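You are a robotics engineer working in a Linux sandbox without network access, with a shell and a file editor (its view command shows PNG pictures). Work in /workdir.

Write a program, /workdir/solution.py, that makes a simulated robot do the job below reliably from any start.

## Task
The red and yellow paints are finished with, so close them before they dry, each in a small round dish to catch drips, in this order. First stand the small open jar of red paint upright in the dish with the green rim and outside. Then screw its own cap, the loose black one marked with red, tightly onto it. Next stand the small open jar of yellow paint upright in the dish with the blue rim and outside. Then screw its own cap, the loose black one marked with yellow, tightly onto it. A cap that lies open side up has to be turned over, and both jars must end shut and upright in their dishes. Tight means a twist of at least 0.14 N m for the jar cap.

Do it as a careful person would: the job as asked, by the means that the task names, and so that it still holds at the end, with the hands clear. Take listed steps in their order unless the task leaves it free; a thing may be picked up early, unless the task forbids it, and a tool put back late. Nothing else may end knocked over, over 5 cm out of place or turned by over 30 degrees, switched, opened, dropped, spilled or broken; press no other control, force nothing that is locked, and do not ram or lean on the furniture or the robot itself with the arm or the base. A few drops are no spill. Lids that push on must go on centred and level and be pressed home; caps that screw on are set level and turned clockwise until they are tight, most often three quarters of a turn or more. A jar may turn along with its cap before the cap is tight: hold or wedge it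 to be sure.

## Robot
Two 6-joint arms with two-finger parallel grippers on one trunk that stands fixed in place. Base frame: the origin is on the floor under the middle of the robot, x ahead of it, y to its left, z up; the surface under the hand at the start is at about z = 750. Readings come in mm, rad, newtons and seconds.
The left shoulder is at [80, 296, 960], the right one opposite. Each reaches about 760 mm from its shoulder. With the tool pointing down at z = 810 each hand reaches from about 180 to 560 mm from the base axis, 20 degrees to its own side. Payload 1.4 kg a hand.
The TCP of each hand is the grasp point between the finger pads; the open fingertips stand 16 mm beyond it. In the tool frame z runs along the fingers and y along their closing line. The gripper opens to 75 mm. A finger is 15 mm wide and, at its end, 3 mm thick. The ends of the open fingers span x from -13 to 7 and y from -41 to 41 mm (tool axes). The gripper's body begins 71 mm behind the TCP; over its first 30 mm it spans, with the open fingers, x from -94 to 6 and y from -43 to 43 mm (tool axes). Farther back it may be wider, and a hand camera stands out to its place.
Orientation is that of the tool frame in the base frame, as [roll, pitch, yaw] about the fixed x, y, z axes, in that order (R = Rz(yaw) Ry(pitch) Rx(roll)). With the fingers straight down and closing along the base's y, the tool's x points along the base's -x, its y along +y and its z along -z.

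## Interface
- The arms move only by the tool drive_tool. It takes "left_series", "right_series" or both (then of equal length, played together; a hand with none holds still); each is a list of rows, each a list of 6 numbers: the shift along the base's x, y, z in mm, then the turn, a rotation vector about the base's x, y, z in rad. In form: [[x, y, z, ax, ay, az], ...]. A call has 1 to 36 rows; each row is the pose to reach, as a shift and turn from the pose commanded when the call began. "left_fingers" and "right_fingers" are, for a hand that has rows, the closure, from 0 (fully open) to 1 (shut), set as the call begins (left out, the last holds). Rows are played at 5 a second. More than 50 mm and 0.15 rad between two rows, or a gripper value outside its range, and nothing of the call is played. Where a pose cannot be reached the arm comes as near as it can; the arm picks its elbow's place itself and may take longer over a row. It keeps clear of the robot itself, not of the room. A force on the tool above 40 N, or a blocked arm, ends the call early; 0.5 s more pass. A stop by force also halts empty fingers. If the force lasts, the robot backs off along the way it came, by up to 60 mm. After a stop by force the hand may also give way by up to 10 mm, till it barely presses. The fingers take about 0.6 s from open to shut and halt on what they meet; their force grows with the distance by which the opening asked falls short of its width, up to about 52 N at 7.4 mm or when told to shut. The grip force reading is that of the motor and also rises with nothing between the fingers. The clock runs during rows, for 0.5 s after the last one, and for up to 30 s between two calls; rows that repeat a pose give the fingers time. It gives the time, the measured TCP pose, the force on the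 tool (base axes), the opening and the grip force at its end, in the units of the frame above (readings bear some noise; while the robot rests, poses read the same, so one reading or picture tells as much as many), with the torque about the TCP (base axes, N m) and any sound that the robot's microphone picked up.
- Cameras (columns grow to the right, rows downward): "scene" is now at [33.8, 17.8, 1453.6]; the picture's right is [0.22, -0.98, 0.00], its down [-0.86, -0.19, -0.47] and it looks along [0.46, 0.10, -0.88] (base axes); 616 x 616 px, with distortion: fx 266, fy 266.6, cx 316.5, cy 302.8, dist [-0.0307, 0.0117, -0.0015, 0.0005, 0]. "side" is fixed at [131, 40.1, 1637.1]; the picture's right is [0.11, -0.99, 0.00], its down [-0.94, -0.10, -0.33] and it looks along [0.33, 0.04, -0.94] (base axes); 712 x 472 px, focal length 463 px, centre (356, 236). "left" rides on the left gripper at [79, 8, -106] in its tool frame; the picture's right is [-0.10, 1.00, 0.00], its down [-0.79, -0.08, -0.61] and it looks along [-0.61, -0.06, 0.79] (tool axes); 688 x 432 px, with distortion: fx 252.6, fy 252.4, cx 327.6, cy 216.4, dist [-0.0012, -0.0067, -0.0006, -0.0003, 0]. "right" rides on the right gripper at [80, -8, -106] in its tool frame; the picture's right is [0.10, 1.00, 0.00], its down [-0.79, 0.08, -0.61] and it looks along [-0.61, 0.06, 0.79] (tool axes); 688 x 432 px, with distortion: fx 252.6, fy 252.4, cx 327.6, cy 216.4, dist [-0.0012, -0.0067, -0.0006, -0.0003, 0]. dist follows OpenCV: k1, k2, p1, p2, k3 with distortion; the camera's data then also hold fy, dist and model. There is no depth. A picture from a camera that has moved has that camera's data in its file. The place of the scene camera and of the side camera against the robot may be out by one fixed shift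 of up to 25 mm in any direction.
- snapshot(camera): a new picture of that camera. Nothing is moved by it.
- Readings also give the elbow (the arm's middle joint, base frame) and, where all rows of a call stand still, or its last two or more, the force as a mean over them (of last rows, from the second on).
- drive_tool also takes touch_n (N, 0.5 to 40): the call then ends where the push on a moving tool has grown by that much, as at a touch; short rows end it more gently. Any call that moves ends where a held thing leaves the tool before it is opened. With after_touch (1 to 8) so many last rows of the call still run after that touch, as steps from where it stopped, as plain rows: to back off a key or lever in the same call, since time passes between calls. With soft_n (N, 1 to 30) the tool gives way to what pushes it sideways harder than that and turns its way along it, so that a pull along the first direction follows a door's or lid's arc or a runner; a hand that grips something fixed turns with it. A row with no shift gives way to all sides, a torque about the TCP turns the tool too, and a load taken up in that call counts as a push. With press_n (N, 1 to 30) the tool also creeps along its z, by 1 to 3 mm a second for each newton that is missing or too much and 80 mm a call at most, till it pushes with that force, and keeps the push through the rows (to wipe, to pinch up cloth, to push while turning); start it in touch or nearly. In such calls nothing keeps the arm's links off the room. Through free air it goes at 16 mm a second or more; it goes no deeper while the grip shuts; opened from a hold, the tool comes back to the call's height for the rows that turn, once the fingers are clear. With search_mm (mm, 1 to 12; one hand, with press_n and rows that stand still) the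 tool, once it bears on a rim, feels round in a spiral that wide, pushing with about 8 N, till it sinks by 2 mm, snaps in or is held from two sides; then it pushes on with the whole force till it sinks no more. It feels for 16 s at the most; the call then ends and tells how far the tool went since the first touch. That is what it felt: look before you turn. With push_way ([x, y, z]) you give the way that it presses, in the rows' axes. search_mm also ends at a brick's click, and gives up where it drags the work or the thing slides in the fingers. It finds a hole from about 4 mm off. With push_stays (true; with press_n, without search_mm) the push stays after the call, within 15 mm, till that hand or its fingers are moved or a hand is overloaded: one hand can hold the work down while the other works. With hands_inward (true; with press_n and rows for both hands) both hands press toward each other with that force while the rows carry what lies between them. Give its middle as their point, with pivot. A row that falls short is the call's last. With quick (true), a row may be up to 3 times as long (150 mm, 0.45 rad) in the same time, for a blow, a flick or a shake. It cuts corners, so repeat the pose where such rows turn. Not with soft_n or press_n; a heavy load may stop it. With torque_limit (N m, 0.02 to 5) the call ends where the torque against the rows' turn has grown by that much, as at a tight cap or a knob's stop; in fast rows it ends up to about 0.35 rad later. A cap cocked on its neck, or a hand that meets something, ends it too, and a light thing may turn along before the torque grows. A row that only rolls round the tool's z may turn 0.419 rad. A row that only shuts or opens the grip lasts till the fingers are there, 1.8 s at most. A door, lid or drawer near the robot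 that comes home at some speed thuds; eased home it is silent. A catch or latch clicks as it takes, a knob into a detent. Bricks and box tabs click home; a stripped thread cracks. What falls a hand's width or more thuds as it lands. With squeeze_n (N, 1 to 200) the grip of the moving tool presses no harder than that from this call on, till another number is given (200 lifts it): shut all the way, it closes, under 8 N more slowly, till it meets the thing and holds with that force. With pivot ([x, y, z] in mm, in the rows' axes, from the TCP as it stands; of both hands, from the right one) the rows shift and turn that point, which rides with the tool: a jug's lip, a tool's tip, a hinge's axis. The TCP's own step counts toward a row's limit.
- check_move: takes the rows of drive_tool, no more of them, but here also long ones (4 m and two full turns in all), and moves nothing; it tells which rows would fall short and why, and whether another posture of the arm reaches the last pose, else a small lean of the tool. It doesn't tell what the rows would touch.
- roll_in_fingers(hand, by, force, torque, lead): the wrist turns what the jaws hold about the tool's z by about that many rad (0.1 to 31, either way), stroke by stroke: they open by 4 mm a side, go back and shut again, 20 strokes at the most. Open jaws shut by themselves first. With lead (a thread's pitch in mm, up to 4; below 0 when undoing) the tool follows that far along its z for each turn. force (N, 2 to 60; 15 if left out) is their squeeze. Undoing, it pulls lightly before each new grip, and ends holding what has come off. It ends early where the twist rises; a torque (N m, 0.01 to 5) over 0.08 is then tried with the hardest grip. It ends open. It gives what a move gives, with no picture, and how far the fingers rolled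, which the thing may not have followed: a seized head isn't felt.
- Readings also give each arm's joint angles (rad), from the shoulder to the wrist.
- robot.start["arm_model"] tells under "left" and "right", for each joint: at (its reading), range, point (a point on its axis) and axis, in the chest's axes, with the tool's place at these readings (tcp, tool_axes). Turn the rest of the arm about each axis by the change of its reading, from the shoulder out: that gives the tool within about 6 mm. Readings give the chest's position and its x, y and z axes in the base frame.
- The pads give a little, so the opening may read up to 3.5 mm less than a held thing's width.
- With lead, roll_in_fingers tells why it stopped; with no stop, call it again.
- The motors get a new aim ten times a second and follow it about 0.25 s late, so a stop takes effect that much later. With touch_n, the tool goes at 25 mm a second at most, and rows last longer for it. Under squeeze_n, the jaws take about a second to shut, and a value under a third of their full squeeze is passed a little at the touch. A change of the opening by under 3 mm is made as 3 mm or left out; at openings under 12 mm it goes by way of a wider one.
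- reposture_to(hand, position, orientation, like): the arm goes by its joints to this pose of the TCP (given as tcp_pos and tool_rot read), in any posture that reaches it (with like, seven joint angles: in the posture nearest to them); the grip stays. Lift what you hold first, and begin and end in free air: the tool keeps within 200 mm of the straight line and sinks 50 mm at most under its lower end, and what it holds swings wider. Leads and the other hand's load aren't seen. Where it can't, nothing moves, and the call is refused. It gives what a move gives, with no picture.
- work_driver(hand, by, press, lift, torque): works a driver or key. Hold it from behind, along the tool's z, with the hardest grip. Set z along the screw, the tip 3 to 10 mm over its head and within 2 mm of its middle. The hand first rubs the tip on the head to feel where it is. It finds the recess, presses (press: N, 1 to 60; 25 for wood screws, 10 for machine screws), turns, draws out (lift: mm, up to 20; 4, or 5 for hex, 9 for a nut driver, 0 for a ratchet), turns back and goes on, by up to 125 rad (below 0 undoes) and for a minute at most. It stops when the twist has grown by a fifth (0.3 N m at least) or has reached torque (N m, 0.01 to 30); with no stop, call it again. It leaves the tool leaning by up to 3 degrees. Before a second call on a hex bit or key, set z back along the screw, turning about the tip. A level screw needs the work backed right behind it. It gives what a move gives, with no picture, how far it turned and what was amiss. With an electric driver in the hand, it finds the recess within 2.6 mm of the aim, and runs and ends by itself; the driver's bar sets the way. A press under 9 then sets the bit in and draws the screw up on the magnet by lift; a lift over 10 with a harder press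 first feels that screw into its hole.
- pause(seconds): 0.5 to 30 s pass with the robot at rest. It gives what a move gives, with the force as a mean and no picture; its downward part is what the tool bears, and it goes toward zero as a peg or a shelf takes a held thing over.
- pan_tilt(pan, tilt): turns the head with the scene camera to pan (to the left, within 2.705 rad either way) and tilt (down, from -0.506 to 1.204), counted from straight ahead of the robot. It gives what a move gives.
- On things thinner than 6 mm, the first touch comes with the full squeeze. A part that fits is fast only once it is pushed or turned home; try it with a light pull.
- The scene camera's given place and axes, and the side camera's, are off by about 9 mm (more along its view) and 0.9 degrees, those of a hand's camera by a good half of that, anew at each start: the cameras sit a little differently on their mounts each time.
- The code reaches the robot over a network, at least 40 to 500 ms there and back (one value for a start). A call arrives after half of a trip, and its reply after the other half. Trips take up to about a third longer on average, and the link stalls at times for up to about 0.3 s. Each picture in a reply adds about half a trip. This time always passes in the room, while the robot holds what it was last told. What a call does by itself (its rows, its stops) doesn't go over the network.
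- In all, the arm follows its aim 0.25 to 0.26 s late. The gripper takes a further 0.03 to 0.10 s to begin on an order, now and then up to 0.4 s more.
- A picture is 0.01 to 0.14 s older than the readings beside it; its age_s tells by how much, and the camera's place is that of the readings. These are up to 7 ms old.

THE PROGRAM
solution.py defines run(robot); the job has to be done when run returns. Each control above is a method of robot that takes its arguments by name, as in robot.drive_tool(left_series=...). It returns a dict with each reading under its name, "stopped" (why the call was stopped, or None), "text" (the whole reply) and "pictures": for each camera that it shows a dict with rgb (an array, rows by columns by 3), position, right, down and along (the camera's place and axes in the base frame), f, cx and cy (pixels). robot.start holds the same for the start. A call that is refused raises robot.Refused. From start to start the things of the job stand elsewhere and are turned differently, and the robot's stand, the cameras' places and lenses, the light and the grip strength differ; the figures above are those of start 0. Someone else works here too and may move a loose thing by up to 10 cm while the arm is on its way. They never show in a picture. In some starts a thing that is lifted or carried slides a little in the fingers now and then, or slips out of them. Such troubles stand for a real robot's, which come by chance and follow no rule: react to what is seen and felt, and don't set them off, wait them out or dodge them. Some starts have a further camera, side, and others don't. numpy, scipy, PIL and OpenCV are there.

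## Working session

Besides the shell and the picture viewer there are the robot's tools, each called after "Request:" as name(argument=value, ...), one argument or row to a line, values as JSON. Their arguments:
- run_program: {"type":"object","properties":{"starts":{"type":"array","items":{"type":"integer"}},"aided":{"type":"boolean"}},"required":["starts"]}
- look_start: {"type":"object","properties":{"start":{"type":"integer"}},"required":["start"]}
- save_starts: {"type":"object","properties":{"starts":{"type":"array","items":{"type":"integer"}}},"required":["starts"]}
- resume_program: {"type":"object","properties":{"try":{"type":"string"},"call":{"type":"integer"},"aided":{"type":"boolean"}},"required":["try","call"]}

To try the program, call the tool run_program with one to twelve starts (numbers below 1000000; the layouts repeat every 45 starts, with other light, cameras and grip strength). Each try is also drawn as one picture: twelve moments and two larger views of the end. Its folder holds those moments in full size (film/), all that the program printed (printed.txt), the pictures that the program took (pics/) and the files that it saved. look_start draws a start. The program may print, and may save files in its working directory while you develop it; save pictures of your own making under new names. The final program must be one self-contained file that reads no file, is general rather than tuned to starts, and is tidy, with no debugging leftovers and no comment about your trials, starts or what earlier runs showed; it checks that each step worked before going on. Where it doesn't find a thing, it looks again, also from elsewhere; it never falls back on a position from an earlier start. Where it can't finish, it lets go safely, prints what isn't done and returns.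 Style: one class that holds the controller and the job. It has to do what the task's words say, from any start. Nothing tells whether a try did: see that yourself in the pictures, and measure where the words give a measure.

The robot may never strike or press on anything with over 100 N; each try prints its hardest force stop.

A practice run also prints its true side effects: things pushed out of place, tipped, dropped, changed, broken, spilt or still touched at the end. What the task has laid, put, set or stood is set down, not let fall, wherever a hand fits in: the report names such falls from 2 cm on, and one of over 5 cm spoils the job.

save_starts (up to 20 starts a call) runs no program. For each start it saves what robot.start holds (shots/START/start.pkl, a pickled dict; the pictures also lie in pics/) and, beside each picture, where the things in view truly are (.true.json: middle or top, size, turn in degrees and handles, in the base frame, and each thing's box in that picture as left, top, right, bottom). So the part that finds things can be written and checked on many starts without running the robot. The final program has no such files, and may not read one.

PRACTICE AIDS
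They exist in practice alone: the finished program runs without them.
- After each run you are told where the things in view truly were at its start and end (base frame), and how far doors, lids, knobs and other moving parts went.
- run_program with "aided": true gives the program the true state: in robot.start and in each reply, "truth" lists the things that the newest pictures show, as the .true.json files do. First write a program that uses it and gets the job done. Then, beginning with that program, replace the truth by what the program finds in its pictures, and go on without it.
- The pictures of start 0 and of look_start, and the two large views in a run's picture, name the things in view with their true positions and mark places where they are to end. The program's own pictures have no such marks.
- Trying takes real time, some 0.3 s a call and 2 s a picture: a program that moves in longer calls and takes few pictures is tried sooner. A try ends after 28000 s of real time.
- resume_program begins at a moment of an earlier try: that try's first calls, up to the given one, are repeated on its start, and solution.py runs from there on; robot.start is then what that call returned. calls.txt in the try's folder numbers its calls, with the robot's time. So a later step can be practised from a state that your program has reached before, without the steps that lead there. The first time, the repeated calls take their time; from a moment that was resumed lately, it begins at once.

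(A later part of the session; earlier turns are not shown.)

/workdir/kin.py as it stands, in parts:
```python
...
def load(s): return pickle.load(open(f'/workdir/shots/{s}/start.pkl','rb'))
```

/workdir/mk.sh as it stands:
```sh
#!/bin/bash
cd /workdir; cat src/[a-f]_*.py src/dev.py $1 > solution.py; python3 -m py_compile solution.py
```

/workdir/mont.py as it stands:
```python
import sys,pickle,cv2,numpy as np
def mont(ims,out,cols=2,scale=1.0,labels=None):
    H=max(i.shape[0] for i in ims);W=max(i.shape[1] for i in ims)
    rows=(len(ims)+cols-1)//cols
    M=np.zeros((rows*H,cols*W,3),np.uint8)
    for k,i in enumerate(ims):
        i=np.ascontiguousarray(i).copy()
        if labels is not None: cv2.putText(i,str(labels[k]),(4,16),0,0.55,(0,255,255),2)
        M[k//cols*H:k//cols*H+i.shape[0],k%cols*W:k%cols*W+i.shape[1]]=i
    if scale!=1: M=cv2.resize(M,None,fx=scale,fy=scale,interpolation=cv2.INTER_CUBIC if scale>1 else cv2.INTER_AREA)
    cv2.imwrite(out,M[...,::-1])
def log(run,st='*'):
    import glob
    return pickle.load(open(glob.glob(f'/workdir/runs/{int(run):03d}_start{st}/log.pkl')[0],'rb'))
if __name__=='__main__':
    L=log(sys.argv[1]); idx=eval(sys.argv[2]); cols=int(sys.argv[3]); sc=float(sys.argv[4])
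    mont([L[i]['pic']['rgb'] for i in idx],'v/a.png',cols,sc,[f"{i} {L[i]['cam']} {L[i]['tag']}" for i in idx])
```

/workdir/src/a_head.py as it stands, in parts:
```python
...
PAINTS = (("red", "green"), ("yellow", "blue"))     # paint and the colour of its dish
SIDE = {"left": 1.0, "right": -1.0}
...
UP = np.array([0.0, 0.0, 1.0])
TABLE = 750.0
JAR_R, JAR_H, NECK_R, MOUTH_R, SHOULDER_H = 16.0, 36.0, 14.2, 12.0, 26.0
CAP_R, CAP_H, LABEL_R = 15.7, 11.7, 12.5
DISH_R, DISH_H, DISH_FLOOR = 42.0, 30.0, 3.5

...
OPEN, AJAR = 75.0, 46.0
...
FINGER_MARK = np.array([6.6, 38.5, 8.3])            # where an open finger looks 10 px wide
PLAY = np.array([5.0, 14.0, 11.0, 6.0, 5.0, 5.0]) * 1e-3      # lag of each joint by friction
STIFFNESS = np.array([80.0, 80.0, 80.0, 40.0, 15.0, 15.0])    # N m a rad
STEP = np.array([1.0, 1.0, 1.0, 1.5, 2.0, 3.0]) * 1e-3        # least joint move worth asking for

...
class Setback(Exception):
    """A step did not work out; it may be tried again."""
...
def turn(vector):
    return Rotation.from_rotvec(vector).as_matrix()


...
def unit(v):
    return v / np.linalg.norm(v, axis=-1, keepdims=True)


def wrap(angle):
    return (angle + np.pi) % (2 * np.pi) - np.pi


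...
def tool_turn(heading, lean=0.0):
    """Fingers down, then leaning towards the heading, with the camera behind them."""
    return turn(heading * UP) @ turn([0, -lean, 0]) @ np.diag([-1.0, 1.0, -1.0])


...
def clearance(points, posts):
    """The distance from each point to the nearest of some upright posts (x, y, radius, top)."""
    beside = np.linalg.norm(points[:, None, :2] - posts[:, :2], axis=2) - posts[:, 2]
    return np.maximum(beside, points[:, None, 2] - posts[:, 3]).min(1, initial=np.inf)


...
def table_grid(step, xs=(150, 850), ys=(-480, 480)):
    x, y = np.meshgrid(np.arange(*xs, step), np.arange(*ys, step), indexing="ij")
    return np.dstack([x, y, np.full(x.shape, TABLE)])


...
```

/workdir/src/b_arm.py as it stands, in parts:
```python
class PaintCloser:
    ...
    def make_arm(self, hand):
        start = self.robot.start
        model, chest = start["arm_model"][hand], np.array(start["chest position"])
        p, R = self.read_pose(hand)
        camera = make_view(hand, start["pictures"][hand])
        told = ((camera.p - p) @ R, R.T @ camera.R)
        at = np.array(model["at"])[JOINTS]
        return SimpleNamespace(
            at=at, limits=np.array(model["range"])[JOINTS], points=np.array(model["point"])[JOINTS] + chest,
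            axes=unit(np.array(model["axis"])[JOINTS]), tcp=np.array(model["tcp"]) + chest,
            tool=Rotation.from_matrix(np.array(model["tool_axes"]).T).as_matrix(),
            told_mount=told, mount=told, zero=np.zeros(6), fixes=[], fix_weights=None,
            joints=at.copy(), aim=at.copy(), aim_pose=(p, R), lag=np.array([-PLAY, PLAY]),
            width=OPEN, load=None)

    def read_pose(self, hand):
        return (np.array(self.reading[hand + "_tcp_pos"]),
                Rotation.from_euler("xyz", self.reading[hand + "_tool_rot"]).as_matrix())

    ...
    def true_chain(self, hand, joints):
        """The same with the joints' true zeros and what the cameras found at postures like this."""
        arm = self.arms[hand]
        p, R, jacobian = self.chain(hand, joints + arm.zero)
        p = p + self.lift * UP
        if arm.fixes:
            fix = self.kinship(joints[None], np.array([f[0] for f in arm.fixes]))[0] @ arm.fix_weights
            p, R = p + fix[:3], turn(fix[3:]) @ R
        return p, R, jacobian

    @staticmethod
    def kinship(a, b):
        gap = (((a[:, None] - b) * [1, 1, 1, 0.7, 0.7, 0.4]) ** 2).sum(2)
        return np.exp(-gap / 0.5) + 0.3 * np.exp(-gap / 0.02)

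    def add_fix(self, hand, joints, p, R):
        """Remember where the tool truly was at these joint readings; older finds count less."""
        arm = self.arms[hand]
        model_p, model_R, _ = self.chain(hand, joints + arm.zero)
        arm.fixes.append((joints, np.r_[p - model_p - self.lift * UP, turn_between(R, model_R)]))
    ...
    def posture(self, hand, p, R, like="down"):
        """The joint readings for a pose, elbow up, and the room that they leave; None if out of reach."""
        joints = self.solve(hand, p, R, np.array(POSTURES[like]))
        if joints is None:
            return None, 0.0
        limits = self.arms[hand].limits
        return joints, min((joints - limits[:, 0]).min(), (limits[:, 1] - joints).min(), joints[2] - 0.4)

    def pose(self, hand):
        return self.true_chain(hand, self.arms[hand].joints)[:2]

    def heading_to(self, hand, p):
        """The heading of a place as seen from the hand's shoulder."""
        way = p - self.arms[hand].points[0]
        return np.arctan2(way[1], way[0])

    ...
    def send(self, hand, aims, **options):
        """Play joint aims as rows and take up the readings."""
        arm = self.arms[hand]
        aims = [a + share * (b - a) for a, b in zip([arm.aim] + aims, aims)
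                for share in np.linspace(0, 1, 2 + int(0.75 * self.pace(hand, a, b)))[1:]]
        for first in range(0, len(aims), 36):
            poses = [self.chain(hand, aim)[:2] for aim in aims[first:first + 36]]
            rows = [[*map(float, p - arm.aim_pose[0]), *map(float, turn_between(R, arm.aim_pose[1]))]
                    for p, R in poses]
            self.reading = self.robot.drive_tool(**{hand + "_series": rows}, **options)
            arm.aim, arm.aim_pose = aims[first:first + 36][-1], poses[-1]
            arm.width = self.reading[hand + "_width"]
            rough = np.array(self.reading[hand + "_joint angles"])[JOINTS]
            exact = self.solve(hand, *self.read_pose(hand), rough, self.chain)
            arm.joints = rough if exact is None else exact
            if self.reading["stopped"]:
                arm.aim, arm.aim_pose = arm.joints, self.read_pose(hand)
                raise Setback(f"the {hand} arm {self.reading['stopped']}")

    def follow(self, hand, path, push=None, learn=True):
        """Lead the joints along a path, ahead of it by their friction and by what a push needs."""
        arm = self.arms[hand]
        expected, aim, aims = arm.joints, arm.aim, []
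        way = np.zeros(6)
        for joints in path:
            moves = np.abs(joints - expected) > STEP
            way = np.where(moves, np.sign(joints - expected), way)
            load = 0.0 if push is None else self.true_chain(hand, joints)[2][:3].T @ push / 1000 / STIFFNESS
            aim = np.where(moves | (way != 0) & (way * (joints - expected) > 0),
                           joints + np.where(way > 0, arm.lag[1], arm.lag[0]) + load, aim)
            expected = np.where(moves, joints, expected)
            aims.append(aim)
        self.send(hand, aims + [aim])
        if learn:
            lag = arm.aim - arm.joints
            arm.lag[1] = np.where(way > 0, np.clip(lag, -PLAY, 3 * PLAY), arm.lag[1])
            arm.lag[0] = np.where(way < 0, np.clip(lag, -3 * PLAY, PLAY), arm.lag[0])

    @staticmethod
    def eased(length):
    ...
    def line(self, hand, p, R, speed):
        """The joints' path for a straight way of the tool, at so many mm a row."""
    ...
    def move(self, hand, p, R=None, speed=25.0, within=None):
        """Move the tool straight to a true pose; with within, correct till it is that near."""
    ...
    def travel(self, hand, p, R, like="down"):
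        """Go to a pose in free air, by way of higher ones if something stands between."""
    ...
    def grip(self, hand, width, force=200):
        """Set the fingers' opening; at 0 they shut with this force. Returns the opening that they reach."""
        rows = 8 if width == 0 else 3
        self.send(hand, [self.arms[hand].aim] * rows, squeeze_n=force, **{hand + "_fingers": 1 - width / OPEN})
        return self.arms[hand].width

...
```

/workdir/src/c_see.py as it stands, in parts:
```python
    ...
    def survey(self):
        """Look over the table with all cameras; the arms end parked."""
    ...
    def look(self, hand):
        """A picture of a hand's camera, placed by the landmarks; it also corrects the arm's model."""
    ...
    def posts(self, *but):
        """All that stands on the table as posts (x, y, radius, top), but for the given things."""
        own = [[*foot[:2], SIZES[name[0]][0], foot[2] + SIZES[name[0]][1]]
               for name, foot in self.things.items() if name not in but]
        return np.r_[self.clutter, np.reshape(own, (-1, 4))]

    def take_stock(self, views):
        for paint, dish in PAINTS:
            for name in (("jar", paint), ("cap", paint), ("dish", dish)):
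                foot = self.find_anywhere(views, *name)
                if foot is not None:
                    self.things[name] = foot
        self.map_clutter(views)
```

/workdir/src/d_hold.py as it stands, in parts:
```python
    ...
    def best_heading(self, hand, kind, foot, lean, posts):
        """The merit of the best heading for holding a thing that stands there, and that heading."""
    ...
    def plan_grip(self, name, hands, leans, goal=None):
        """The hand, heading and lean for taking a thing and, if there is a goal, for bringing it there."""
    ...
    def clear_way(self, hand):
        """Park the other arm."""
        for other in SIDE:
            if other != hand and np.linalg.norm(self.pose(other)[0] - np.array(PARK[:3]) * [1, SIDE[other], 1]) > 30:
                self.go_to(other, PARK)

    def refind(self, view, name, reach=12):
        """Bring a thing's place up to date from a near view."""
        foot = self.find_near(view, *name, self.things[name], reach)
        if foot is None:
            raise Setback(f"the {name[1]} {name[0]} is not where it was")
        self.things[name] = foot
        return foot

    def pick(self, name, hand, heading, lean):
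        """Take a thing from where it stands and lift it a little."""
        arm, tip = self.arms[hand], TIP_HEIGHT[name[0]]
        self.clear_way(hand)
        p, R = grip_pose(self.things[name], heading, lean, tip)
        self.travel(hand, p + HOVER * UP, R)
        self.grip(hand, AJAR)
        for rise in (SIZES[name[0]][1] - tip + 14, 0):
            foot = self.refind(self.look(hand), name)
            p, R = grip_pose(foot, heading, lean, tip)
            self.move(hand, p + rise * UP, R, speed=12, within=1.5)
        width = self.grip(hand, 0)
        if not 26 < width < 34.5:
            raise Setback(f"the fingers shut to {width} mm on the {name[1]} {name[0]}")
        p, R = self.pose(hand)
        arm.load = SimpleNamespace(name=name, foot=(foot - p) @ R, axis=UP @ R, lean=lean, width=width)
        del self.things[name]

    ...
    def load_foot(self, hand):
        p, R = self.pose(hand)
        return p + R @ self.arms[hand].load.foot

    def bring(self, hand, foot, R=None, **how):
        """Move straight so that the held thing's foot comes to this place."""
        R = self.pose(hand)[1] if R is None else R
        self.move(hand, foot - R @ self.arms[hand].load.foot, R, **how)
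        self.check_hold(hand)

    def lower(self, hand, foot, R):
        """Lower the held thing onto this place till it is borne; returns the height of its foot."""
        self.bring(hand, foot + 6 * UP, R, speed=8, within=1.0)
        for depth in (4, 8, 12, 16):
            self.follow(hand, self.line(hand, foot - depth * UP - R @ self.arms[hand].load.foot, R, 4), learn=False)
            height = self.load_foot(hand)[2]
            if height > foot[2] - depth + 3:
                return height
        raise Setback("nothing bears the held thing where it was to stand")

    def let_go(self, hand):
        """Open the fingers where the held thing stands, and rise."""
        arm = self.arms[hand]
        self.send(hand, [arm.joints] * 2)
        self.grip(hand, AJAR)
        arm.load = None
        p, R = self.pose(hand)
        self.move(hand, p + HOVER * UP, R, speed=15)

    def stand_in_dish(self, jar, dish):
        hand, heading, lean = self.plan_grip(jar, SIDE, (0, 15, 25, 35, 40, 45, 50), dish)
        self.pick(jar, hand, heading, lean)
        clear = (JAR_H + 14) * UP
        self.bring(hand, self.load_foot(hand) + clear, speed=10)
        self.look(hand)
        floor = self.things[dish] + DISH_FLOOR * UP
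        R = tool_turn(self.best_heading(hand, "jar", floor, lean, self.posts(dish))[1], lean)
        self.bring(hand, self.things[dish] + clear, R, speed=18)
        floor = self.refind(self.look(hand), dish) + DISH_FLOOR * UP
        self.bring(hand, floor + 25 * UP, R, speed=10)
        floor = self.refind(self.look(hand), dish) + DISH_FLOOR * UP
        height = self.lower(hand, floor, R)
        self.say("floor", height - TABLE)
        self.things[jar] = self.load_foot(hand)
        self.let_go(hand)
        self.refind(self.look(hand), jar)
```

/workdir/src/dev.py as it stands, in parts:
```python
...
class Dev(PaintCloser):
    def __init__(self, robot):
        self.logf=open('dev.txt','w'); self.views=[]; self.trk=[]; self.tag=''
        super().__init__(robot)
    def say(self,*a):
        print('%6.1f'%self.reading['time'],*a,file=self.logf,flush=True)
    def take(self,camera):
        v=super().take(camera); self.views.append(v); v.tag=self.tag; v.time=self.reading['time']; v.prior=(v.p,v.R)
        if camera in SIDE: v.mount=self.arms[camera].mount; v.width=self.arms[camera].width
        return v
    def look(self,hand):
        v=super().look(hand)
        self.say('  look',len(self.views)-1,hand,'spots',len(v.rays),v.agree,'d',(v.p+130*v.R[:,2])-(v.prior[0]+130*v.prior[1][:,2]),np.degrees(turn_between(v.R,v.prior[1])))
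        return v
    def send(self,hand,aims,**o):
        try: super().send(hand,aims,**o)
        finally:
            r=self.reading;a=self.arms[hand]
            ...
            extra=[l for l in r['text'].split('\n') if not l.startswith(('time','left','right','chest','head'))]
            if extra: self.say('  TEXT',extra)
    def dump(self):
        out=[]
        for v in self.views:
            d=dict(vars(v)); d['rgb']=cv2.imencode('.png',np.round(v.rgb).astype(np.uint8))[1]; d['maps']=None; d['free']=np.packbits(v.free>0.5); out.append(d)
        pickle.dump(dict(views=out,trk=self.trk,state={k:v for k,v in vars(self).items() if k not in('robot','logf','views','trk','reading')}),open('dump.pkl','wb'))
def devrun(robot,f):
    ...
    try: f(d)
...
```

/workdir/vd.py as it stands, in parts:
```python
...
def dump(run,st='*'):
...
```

```bash
cd /workdir && python3 - <<'E'
a=open('src/a_head.py').read()
a=a.replace("DISH_R, DISH_H, DISH_FLOOR = 42.0, 30.0, 3.5","DISH_R, DISH_H, DISH_FLOOR = 42.0, 30.0, 8.0")
a=a.replace("STEP = np.array([1.0, 1.0, 1.0, 1.5, 2.0, 3.0])","STEP = np.array([1.2, 1.5, 2.0, 2.5, 2.5, 6.0])")
a=a.replace("PLAY = np.array([5.0, 14.0, 11.0, 6.0, 5.0, 5.0])","PLAY = np.array([3.0, 14.0, 7.0, 5.0, 4.0, 4.0])")
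open('src/a_head.py','w').write(a)
b=open('src/b_arm.py').read()
i=b.index("        if learn:\n");j=b.index("    @staticmethod\n    def eased")
b=b[:i]+'''        if learn:
            for k, sign in enumerate((-1, 1)):
                lag = sign * np.clip(sign * (arm.aim - arm.joints), -0.5 * PLAY, 3 * PLAY)
                arm.lag[k] += 0.4 * (way == sign) * (lag - arm.lag[k])

'''+b[j:]
open('src/b_arm.py','w').write(b)
d=open('src/d_hold.py').read()
d=d.replace("speed=12, within=1.5)","speed=12, within=2.0)")
i=d.index("    def lower(");j=d.index("    def let_go")
d=d[:i]+'''    def lower(self, hand, foot, R):
        """Lower the held thing onto this place till it is borne; returns the height of its foot."""
        self.bring(hand, foot + 6 * UP, R, speed=8, within=1.5)
        for depth in np.arange(0.5, 16, 2.5):
            self.follow(hand, self.line(hand, foot - depth * UP - R @ self.arms[hand].load.foot, R, 4), learn=False)
            height = self.load_foot(hand)[2]
            if height > foot[2] - depth + 2:
                return height
        raise Setback("nothing bears the held thing where it was to stand")

'''+d[j:]
d=d.replace('''        floor = self.refind(self.look(hand), dish) + DISH_FLOOR * UP
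        self.bring(hand, floor + 25 * UP, R, speed=10)
''','')
d+='''
    # ------------------------------------------------------------ turning a cap over

    def handover_poses(self, giver, lean):
        """Where the cap is handed over, the way its open side faces there, and both tools' axes."""
        side = SIDE[giver]
        facing = unit(np.array([0.25, 0.95 * side, -0.17]))
        across = -unit(np.cross(facing, UP))
        give = np.c_[np.cross(across, -facing), across, -facing] @ turn([0, -lean, 0])
        take = np.c_[side * across, np.cross(facing, side * across), facing]
        return np.array([440.0, 30.0 * side, TABLE + 100]), facing, give, take

    def free_spot(self, hand, near):
        """A bare place on the table close to the given one, where this hand can work upright."""
        feet = table_grid(10.0, (290, 480), (-200, 201)).reshape(-1, 3)
        merit = 4 * np.minimum(clearance(feet, self.posts()), 60) - 0.2 * np.linalg.norm(feet - near, axis=1)
        for foot in feet[np.argsort(-merit)]:
            if all(np.linalg.norm((foot - self.arms[h].points[0])[:2]) < 470 for h in SIDE):
                return foot

    def turn_over(self, cap):
        giver, heading, lean = self.plan_grip(cap, SIDE, (30, 35, 40, 45))
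        taker = "left" if giver == "right" else "right"
        self.pick(cap, giver, heading, lean)
        self.bring(giver, self.load_foot(giver) + 60 * UP, speed=15)
        self.look(giver)
        place, facing, give, take = self.handover_poses(giver, lean)
        self.travel(giver, place - give @ self.arms[giver].load.foot, give, "give")
        self.bring(giver, place, give, within=2.0)
        self.look(giver)
        self.grip(taker, AJAR + 6)
        self.travel(taker, place - 70 * facing, take, "take")
        for gap in (45, 25, 6):
            self.move(taker, self.load_foot(giver) - gap * facing, take, speed=10, within=2.0)
            self.look(taker)
            self.say("cap at", self.load_foot(giver), self.pose(taker)[0])
        width = self.grip(taker, 0)
        self.look(taker)
        p, R = self.pose(taker)
        self.arms[taker].load = SimpleNamespace(name=cap, foot=(self.load_foot(giver) + CAP_H * facing - p) @ R,
                                                axis=-facing @ R, lean=0.0, width=width)
        self.grip(giver, AJAR + 6)
        self.arms[giver].load = None
        p, R = self.pose(giver)
        self.move(giver, p - 60 * R[:, 2], R, speed=15)
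        self.look(taker)
        self.clear_way(taker)
        spot = self.free_spot(taker, place)
        R = tool_turn(self.best_heading(taker, "cap", spot, 0.0, self.posts())[1])
        self.travel(taker, spot + 70 * UP, R)
        self.look(taker)
        self.lower(taker, spot, R)
        self.things[cap] = self.load_foot(taker) * [1, 1, 0] + TABLE * UP
        self.let_go(taker)
        self.refind(self.look(taker), cap)
'''
open('src/d_hold.py','w').write(d)
E
cat > t2.py <<'E'
def run(robot):
    def f(d):
        d.take_stock(d.survey());d.say(d.things)
        for paint,dish in PAINTS[:1]:
            d.stand_in_dish(('jar',paint),('dish',dish))
            d.turn_over(('cap',paint))
    devrun(robot,f)
E
./mk.sh t2.py; cat > /tmp/a.py <<'E'
from vd import *
c=dump(9,0)
for g,t in(('left','right'),('right','left')):
  for lean in(30,45):
    place,facing,give,take=c.handover_poses(g,np.radians(lean))
    print(g,lean,c.posture(g,place+give@[0,0,-15],give,'give'),c.posture(t,place-70*facing,take,'take'),c.posture(t,place-6*facing,take,'take'),np.linalg.det(take))
print(c.free_spot('left',place))
E
./py /tmp/a.py
```

```text
left 30 (array([0.17, 1.03, 1.43, 0.87, 0.32, 1.46]), np.float64(0.28279329197005443)) (array([ 0.28,  0.78,  2.2 , -1.1 ,  0.51,  1.17]), np.float64(0.4403256400947839)) (array([ 0.41,  0.89,  2.03, -1.1 ,  0.64,  1.24]), np.float64(0.44071431649473447)) 0.9999999999999999
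left 45 (array([0.2 , 0.89, 1.48, 0.85, 0.58, 1.56]), np.float64(0.49912874815177277)) (array([ 0.28,  0.78,  2.2 , -1.1 ,  0.51,  1.17]), np.float64(0.4403256400947839)) (array([ 0.41,  0.89,  2.03, -1.1 ,  0.64,  1.24]), np.float64(0.44071431649473447)) 0.9999999999999999
right 30 (array([0.23, 1.02, 1.44, 0.78, 0.33, 1.33]), np.float64(0.29880557373204847)) (array([ 0.22,  0.79,  2.19, -1.01,  0.5 ,  1.3 ]), np.float64(0.46166739018559877)) (array([ 0.35,  0.9 ,  2.02, -1.01,  0.63,  1.37]), np.float64(0.5221185862325655)) 0.9999999999999999
right 45 (array([0.26, 0.88, 1.49, 0.77, 0.59, 1.43]), np.float64(0.5577816578394054)) (array([ 0.22,  0.79,  2.19, -1.01,  0.5 ,  1.3 ]), np.float64(0.46166739018559877)) (array([ 0.35,  0.9 ,  2.02, -1.01,  0.63,  1.37]), np.float64(0.5221185862325655)) 0.9999999999999999
[370.  50. 750.]
```

Request:
run_program(
  starts=[0,10],
)

```text
start 0: the program ran to its end; ended at 208 s after 95 calls; force stops 0; side effects: none; picture: runs/011_start0/film.png
truly, at the start (base frame, mm): 
truly, at the end (base frame, mm): paint jar middle [322.0, 183.0, 776.0], turned -42.0 degrees; mixing dish middle [322.0, 179.0, 765.0], turned 91.0 degrees; paint jar middle [653.0, -14.0, 768.0], turned -90.0 degrees; mixing dish middle [336.0, -50.0, 765.0], turned 176.0 degrees; jar cap middle [379.0, 46.0, 756.0], turned -160.0 degrees; jar cap middle [569.0, -76.0, 783.0], turned -55.0 degrees; paint jar middle [569.0, -76.0, 768.0], turned -55.0 degrees; jar cap middle [613.0, 94.0, 756.0], turned 30.0 degrees; crayon middle [586.0, 183.0, 754.0], turned -2.0 degrees; paint jar middle [620.0, -15.0, 768.0], turned -90.0 degrees; crayon middle [580.0, 207.0, 754.0], turned 2.0 degrees; jar cap middle [622.0,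 -94.0, 783.0], turned 147.0 degrees; crayon middle [586.0, 231.0, 754.0], turned -4.0 degrees; paint jar middle [622.0, -94.0, 768.0], turned 147.0 degrees; jar cap middle [660.0, 106.0, 756.0], turned -40.0 degrees; crayon middle [580.0, 255.0, 754.0], turned 3.0 degrees

start 10: the program ran to its end; ended at 184 s after 89 calls; force stops 0; side effects: none; picture: runs/011_start10/film.png
truly, at the start (base frame, mm): 
truly, at the end (base frame, mm): paint jar middle [258.0, 143.0, 776.0], turned -39.0 degrees; mixing dish middle [260.0, 142.0, 765.0], turned -162.0 degrees; paint jar middle [603.0, -65.0, 768.0], turned -90.0 degrees; mixing dish middle [400.0, -106.0, 765.0], turned 37.0 degrees; jar cap middle [400.0, 4.0, 756.0], turned -13.0 degrees; jar cap middle [522.0, -126.0, 783.0], turned -50.0 degrees; jar cap middle [563.0, 44.0, 756.0], turned 30.0 degrees; paint jar middle [522.0, -126.0, 768.0], turned -50.0 degrees; paint jar middle [570.0, -65.0, 768.0], turned -90.0 degrees; crayon middle [536.0, 133.0, 754.0], turned -2.0 degrees; crayon middle [530.0, 157.0, 754.0], turned 2.0 degrees; jar cap middle [610.0, 56.0, 756.0], turned -40.0 degrees; jar cap middle [572.0, -144.0, 783.0], turned 148.0 degrees; paint jar middle [572.0, -144.0, 768.0], turned 148.0 degrees; crayon middle [536.0, 181.0, 754.0], turned -4.0 degrees; letter worksheet middle [587.0, -141.0, 750.0], its own corners [[482.0, 7.0, 750.0], [482.0, -290.0, 750.0], [692.0, -290.0, 750.0], [692.0, 7.0, 750.0]], 100% lying open
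```

```bash
cd /workdir && cut -c1-200 runs/011_start0/dev.txt; echo; cut -c1-200 runs/011_start10/dev.txt | head -70; ./py vd.py 11 0 "range(18,len(c.V))" 3 0.85
```

```text
  61.0 {('jar', 'red'): array([591.25, -28.25, 750.  ]), ('cap', 'red'): array([571.  ,  95.67, 750.  ]), ('dish', 'green'): array([331.05, 177.19, 750.  ]), ('jar', 'yellow'): array([656.2, -28.6, 75
  61.0 plan_grip [('jar', 'red'), (0, 15, 25, 35, 40, 45, 50), ('dish', 'green')] -> ['right', np.float64(0.21117484142613924), np.float64(0.6108652381980153)] cpu 2.8
  88.6 grip ['right', 46.0] -> 45.9 cpu 0.0
  88.6   look 13 right spots 11 11 d [ 0.99 -1.46 -0.25] [-0.14  0.07 -0.1 ]
  88.6 refind [('jar', 'red')] -> [590.78 -28.38 750.  ] cpu 0.0
  91.0   look 14 right spots 7 7 d [ 0.72 -0.56 -0.13] [ 0.05 -0.08  0.06]
  91.0 refind [('jar', 'red')] -> [590.67 -28.6  750.  ] cpu 0.0
  96.0 grip ['right'] -> 30.1 cpu 0.0
  96.0 pick [('jar', 'red'), 'right', np.float64(0.21117484142613924), np.float64(0.6108652381980153)] -> None cpu 0.6
  98.6   look 15 right spots 6 6 d [-0.67  0.21 -1.29] [-0.08  0.19 -0.04]
 104.2   look 16 right spots 10 9 d [ 1.93 -2.6  -2.87] [-0.82 -0.15 -0.21]
 104.2 refind [('dish', 'green')] -> [329.96 175.61 750.  ] cpu 0.0
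 113.7 lower ['right', array([329.96, 175.61, 758.  ])] -> 758.3984263331453 cpu 0.0
 113.7 floor 8.398426333145267
 116.1 grip ['right', 46.0] -> 46.2 cpu 0.0
 118.6 let_go ['right'] -> None cpu 0.0
 118.6   look 17 right spots 17 16 d [-1.23  0.22 -1.05] [-0.05  0.16  0.47]
 118.6 refind [('jar', 'red')] -> [331.65 178.57 758.4 ] cpu 0.0
 118.6 plan_grip [('cap', 'red'), (30, 35, 40, 45)] -> ['left', np.float64(-0.3799216344658045), np.float64(0.5235987755982988)] cpu 1.7
 134.2 grip ['left', 46.0] -> 45.9 cpu 0.0
 134.2   look 18 left spots 13 13 d [0.98 1.55 0.1 ] [-0.01  0.01  0.22]
 134.2 refind [('cap', 'red')] -> [571.78  95.66 750.  ] cpu 0.0
 137.0   look 19 left spots 7 7 d [ 0.62  0.34 -0.1 ] [-0.09  0.03  0.04]
 137.0 refind [('cap', 'red')] -> [571.69  95.51 750.  ] cpu 0.0
 141.6 grip ['left'] -> 31.3 cpu 0.0
 141.6 pick [('cap', 'red'), 'left', np.float64(-0.3799216344658045), np.float64(0.5235987755982988)] -> None cpu 0.6
 144.1   look 20 left spots 9 9 d [-0.38 -0.02 -0.47] [ 0.08  0.18 -0.03]
 155.8   look 21 left spots 25 17 d [-0.41 -2.84 -0.6 ] [ 0.04 -0.35 -0.22]
 157.5 grip ['right', 52.0] -> 52.1 cpu 0.0
 165.6   look 22 right spots 7 7 d [ 1.52 -1.79 -0.11] [-0.23 -0.03  0.01]
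 165.6 cap at [440.61  28.24 850.23] [429.78 -15.73 856.35]
 168.9   look 23 right spots 6 6 d [-0.    0.39  0.06] [-0.13  0.05  0.13]
 168.9 cap at [440.61  28.24 850.23] [436.05   5.02 854.33]
 172.3   look 24 right spots 5 5 d [ 0.41 -0.82 -0.79] [-0.07  0.16 -0.09]
 172.3 cap at [440.61  28.24 850.23] [439.8   21.91 847.99]
 175.0 grip ['right'] -> 31.0 cpu 0.0
 175.0   look 25 right spots 6 6 d [ 0.19  0.23 -0.09] [ 0.    0.05 -0.05]
 177.1 grip ['left', 52.0] -> 52.4 cpu 0.0
 179.6   look 26 right spots 9 8 d [-0.08 -0.25 -0.01] [ 0.01 -0.01  0.06]
 194.4   look 27 right spots 9 6 d [ 2.47 -1.14 -0.76] [-0.2  -0.22 -0.22]
 203.4 lower ['right', array([380.,  40., 750.])] -> 750.5959780088091 cpu 0.0
 205.8 grip ['right', 46.0] -> 45.9 cpu 0.0
 208.2 let_go ['right'] -> None cpu 0.0
 208.2   look 28 right spots 8 7 d [-0.35  0.15 -0.57] [-0.08  0.04  0.08]
 208.2 refind [('cap', 'red')] -> [383.9   39.69 750.  ] cpu 0.0

  58.3 {('jar', 'red'): array([548.5, -57.5, 750. ]), ('cap', 'red'): array([523.5,  65. , 750. ]), ('dish', 'green'): array([267.33, 147.12, 750.  ]), ('jar', 'yellow'): array([614.  , -54.29, 750.  
  58.3 plan_grip [('jar', 'red'), (0, 15, 25, 35, 40, 45, 50), ('dish', 'green')] -> ['right', np.float64(0.1988139513599741), np.float64(0.6108652381980153)] cpu 2.6
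  83.6 grip ['right', 46.0] -> 46.0 cpu 0.0
  83.6   look 13 right spots 12 11 d [ 0.91 -1.42 -0.1 ] [ 0.05  0.01 -0.04]
  83.6 refind [('jar', 'red')] -> [548.34 -57.87 750.  ] cpu 0.0
  87.0   look 14 right spots 8 8 d [0.21 0.49 0.25] [-0.01 -0.02 -0.04]
  87.0 refind [('jar', 'red')] -> [548.56 -57.43 750.  ] cpu 0.0
  91.8 grip ['right'] -> 30.2 cpu 0.0
  91.8 pick [('jar', 'red'), 'right', np.float64(0.1988139513599741), np.float64(0.6108652381980153)] -> None cpu 0.6
  94.4   look 15 right spots 6 6 d [-0.69  0.69 -0.71] [0.   0.07 0.28]
  99.8   look 16 right spots 11 10 d [ 1.23 -5.19 -4.92] [-1.04 -0.19 -0.2 ]
  99.8 refind [('dish', 'green')] -> [266.98 146.49 750.  ] cpu 0.0
 106.3 lower ['right', array([266.98, 146.49, 758.  ])] -> 761.6392814814332 cpu 0.0
 106.3 floor 11.639281481433159
 108.6 grip ['right', 46.0] -> 46.0 cpu 0.0
 111.0 let_go ['right'] -> None cpu 0.0
 111.0   look 17 right spots 20 19 d [-0.35 -0.09 -1.36] [-0.14  0.06  0.2 ]
 111.0 refind [('jar', 'red')] -> [264.19 142.3  761.64] cpu 0.0
 111.0 plan_grip [('cap', 'red'), (30, 35, 40, 45)] -> ['right', np.float64(0.6669308762490103), np.float64(0.5235987755982988)] cpu 1.5
 117.2 grip ['right', 46.0] -> 46.0 cpu 0.0
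 117.2   look 18 right spots 15 15 d [-1.77 -0.93 -2.  ] [-0.44  0.03  0.09]
 117.2 refind [('cap', 'red')] -> [525.25  64.62 750.  ] cpu 0.0
 119.6   look 19 right spots 10 10 d [ 0.34 -0.68 -0.28] [-0.06 -0.07 -0.06]
 119.6 refind [('cap', 'red')] -> [525.17  64.83 750.  ] cpu 0.0
 124.0 grip ['right'] -> 31.4 cpu 0.0
 124.0 pick [('cap', 'red'), 'right', np.float64(0.6669308762490103), np.float64(0.5235987755982988)] -> None cpu 0.6
 126.4   look 20 right spots 14 14 d [ 0.48 -1.09 -0.99] [-0.09  0.11 -0.06]
 137.1   look 21 right spots 32 30 d [1.47 0.45 1.68] [-0.22 -0.18  0.23]
 138.7 grip ['left', 52.0] -> 52.0 cpu 0.0
 146.7   look 22 left spots 5 4 d [ 1.56  1.52 -1.05] [ 0.32  0.15 -0.08]
 146.7 cap at [440.24 -29.73 850.29] [431.23  14.16 858.06]
 148.8   look 23 left spots 4 3 d [ 0.05  0.02 -0.32] [ 0.22  0.09 -0.12]
 148.8 cap at [440.24 -29.73 850.29] [434.58  -6.58 855.76]
 150.8   look 24 left spots 4 3 d [ 0.65 -0.07 -0.52] [0.   0.   0.06]
 150.8 cap at [440.24 -29.73 850.29] [438.91 -23.84 850.61]
 153.4 grip ['left'] -> 30.8 cpu 0.0
 153.4   look 25 left spots 4 3 d [ 0.03 -0.02 -0.13] [-0.03 -0.05 -0.02]
 155.0 grip ['right', 52.0] -> 52.2 cpu 0.0
 157.3   look 26 left spots 5 3 d [ 0.68 -0.04 -0.92] [-0.24 -0.18  0.04]
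 173.1   look 27 left spots 8 7 d [ 1.23  0.83 -1.38] [ 0.23 -0.09  0.16]
 179.0 lower ['left', array([410.,  10., 750.])] -> 750.2060858463662 cpu 0.0
 181.3 grip ['left', 46.0] -> 45.8 cpu 0.0
 183.7 let_go ['left'] -> None cpu 0.0
 183.7   look 28 left spots 11 9 d [ 0.46  0.58 -0.61] [ 0.05 -0.05  0.07]
 183.7 refind [('cap', 'red')] -> [409.88  10.4  750.  ] cpu 0.0
```

View /workdir/v/a.png

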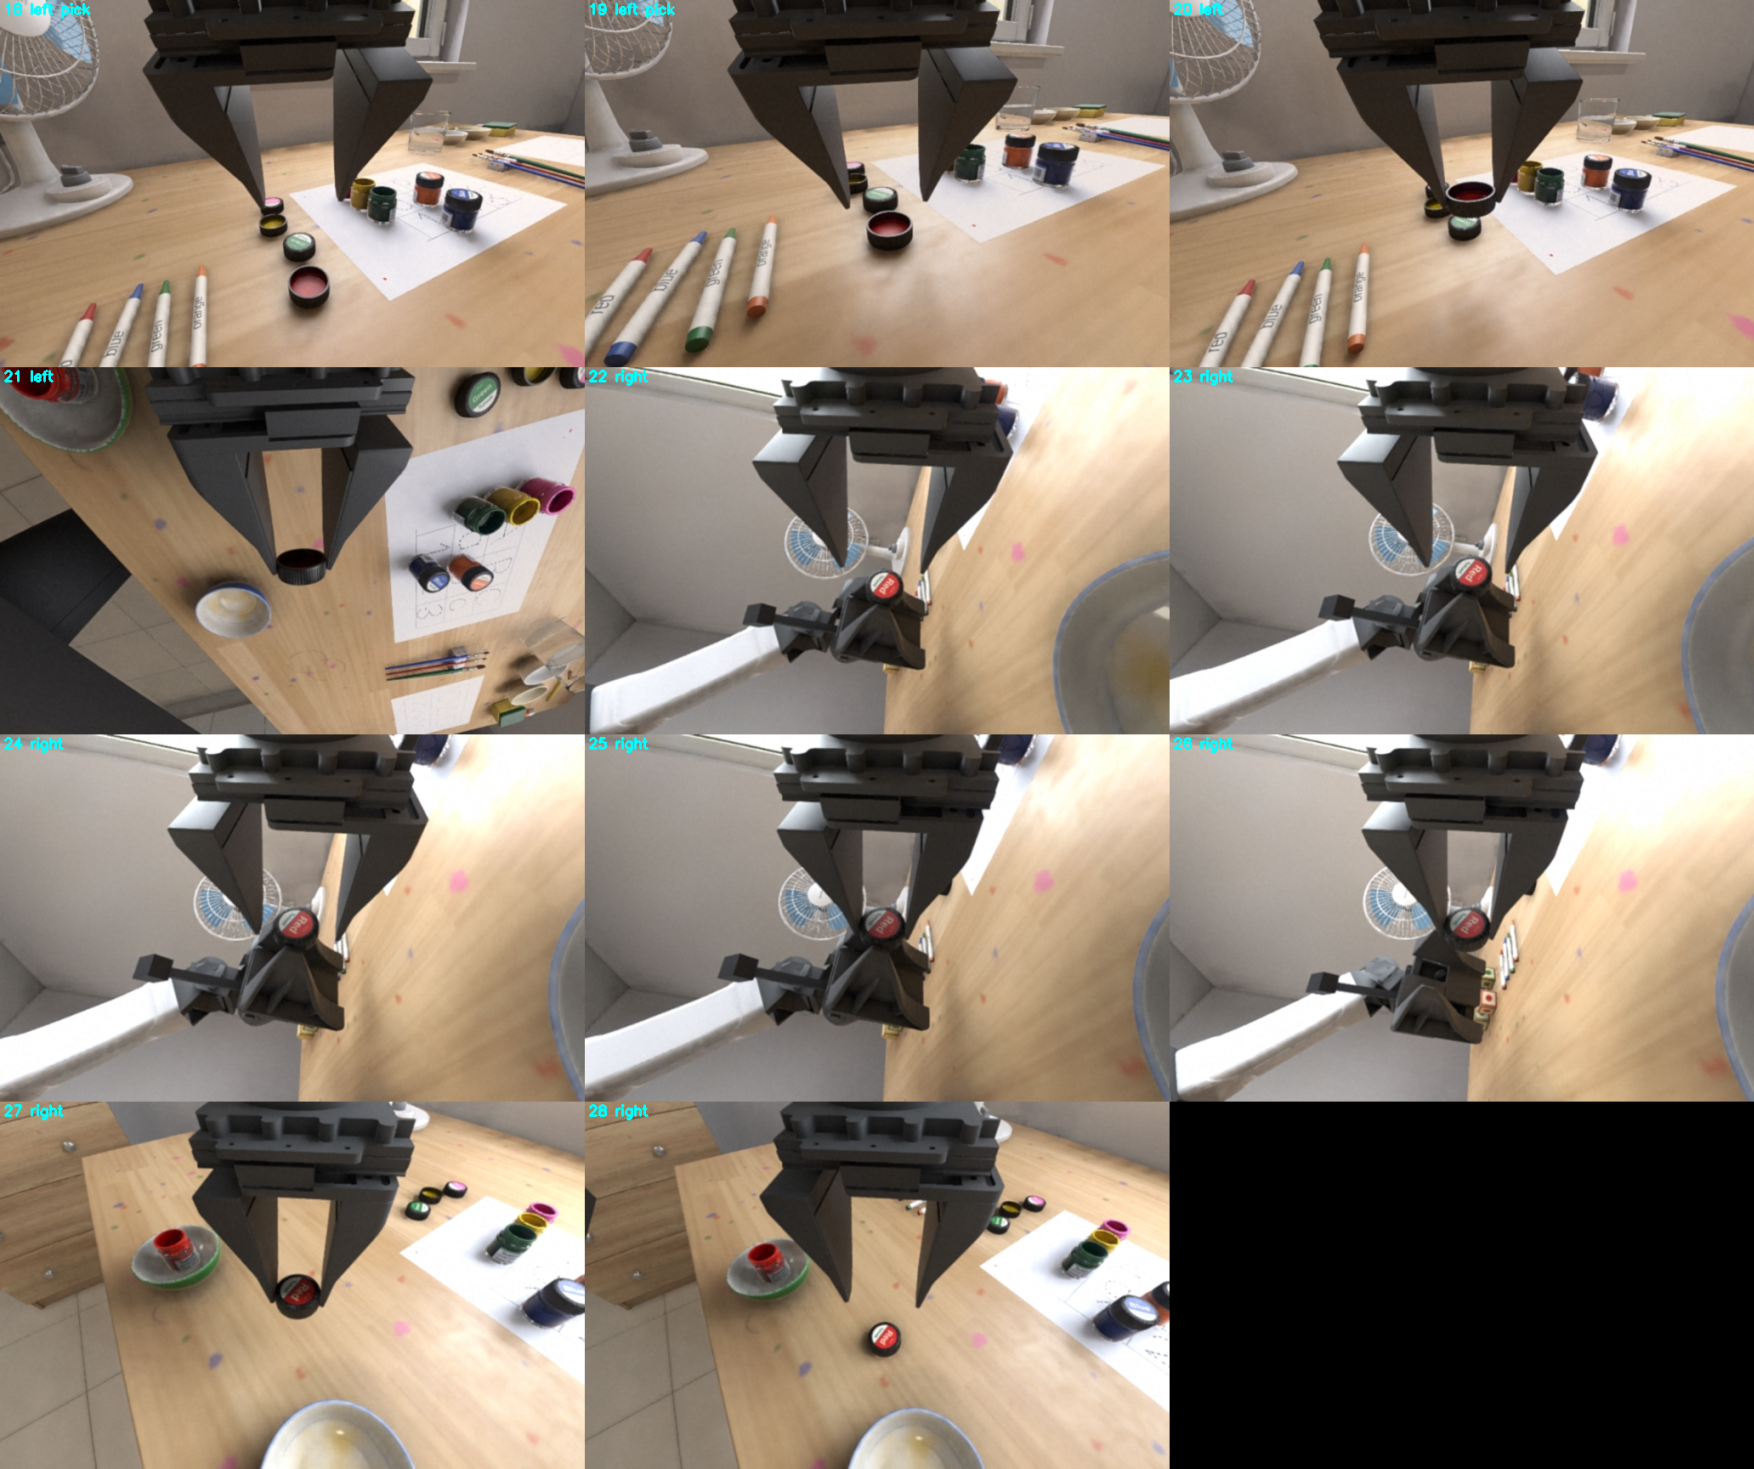

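```bash
cd /workdir && python3 - <<'E'
b=open('src/b_arm.py').read()
i=b.index("    def follow(");j=b.index("        if learn:\n")
b=b[:i]+'''    def follow(self, hand, path, push=0.0, learn=True):
        """Lead the joints along a path, ahead of it by their friction and by what a push downwards needs."""
        arm = self.arms[hand]
        expected, lead, aims = arm.joints, arm.aim - arm.strain, []
        way = np.zeros(6)
        for joints in path:
            moves = np.abs(joints - expected) > STEP
            way = np.where(moves, np.sign(joints - expected), way)
            lead = np.where(moves | (way * (joints - expected) > 0), joints + np.where(way > 0, arm.lag[1], arm.lag[0]), lead)
            expected = np.where(moves, joints, expected)
            arm.strain = -push / 1000 * self.true_chain(hand, joints)[2][2] / STIFFNESS
            aims.append(lead + arm.strain)
        self.send(hand, aims + aims[-1:])
'''+b[j:]
b=b.replace("width=OPEN, load=None)","strain=np.zeros(6), width=OPEN, load=None)")
b=b.replace("arm.aim, arm.aim_pose = arm.joints, self.read_pose(hand)","arm.aim, arm.aim_pose, arm.strain = arm.joints, self.read_pose(hand), np.zeros(6)")
open('src/b_arm.py','w').write(b)
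d=open('src/dev.py').read()
d=d.replace('''        super().__init__(robot)
''','''        if 'BLOB' in globals():
            import base64,zlib
            vars(self).update(pickle.loads(zlib.decompress(base64.b64decode(BLOB))));self.robot=robot;self.reading=dict(robot.start);self.reading.setdefault('time',0)
            for a in self.arms.values(): vars(a).setdefault('strain',np.zeros(6))
        else: super().__init__(robot)
    def truth(self,near=None):
        T=self.last.get('truth') or []
        for t in T:
            s=str(t)
            m=t.get('middle') if isinstance(t,dict) else None
            if near is None or m is None or np.linalg.norm(np.array(m)[:2]-near[:2])<40: self.say('   TRUTH',s[:400])
''')
d=d.replace('''    def take(self,camera):
        v=super().take(camera);''','''    def take(self,camera):
        rb=self.robot
        class W:
            def snapshot(s,camera):
                self.last=rb.snapshot(camera=camera);return self.last
        self.robot=W()
        try: v=super().take(camera)
        finally: self.robot=rb
        pass;''')
d=d.replace("'trk','reading')","'trk','reading','last')")
open('src/dev.py','w').write(d)
E
cat > blob.py <<'E'
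import sys,pickle,glob,base64,zlib
D=pickle.load(open(glob.glob(f'/workdir/runs/{int(sys.argv[1]):03d}_*{sys.argv[2]}*/dump.pkl')[0],'rb'))
open('/workdir/blob_.py','w').write('BLOB=%r\n'%base64.b64encode(zlib.compress(pickle.dumps(D['state']))))
E
python3 blob.py 11 start0
cat > t4.py <<'E'
def run(robot):
    def f(d):
        cap,jar=('cap','red'),('jar','red');h='left';A=d.arms[h]
        d.things[jar][2]=TABLE+DISH_FLOOR
        d.pick(cap,*d.plan_grip(cap,[h],(0,)))
        d.bring(h,d.load_foot(h)+70*UP,speed=15)
        rad=d.heading_to(h,d.things[jar])
        for hd in(0,1.3):
            R=tool_turn(rad+hd)
            d.bring(h,d.things[jar]+(JAR_H+28)*UP,R,within=1.5)
            foot=d.refind(d.look(h),jar)
        o='right';d.travel(o,foot+[-20,-110,60],tool_turn(1.3,0.5));d.look(o);d.truth(foot)
        def st(tag):
            r=d.reading;p,R=d.pose(h)
            d.say(tag,'foot',d.load_foot(h)-foot,'head %.1f'%np.degrees(wrap(np.arctan2(-R[1,0],-R[0,0])-rad)),'tilt',np.degrees((R@A.load.axis)[:2]),'F',r[h+'_contact_force'],'T',r[h+'_ft_torque'],'lag',(A.aim-A.strain-A.joints)*1000,A.width)
        d.bring(h,foot+(JAR_H+3)*UP,R,speed=8,within=0.8);st('above');d.look(h);d.look(o)
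        for z in(35,33,31,29,27,25):
            d.follow(h,d.line(h,foot+z*UP-R@A.load.foot,R,4),learn=False);st('z %d'%z)
        d.look(h);d.look(o);d.truth(foot)
        for hd in np.arange(1.0,-1.5,-0.4):
            R=tool_turn(rad+hd);z=d.load_foot(h)[2]
            d.follow(h,d.line(h,np.r_[foot[:2],z]-R@A.load.foot,R,20),push=8,learn=False);st('turn');d.look(o);d.truth(foot)
    devrun(robot,f)
E
./mk.sh "blob_.py t4.py"; tail -n 2 runs/011_start0/calls.txt
```

```text
94 208.2 s drive_tool
95 208.3 s snapshot
```

Request:
resume_program(
  try="011_start0",
  call=95,
  aided=true,
)

```text
start 0: the program ran to its end; ended at 290 s after 47 calls; force stops 0; side effects: jar red/cap is still touched; picture: runs/012_start0/film.png
truly, at the start (base frame, mm): 
truly, at the end (base frame, mm): paint jar middle [321.0, 190.0, 776.0], turned -41.0 degrees; mixing dish middle [322.0, 179.0, 765.0], turned 91.0 degrees; paint jar middle [653.0, -14.0, 768.0], turned -90.0 degrees; mixing dish middle [295.0, -136.0, 765.0], turned 180.0 degrees; jar cap middle [325.0, 193.0, 800.0], turned -173.0 degrees; crayon middle [580.0, 207.0, 754.0], turned 2.0 degrees; crayon middle [586.0, 183.0, 754.0], turned -2.0 degrees; crayon middle [580.0, 255.0, 754.0], turned 3.0 degrees; number block middle [549.0, 330.0, 767.0], turned -93.0 degrees; crayon middle [586.0, 231.0, 754.0], turned -4.0 degrees; number block middle [545.0, 392.0, 767.0], turned -78.0 degrees; jar cap middle [613.0, 94.0, 756.0], turned 30.0 degrees; jar cap middle [569.0, -76.0, 783.0], turned -55.0 degrees; paint jar middle [569.0, -76.0, 768.0], turned -55.0 degrees; letter block middle [610.0, 336.0, 767.0], turned -86.0 degrees; paint jar middle [620.0, -15.0, 768.0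], turned -90.0 degrees
```

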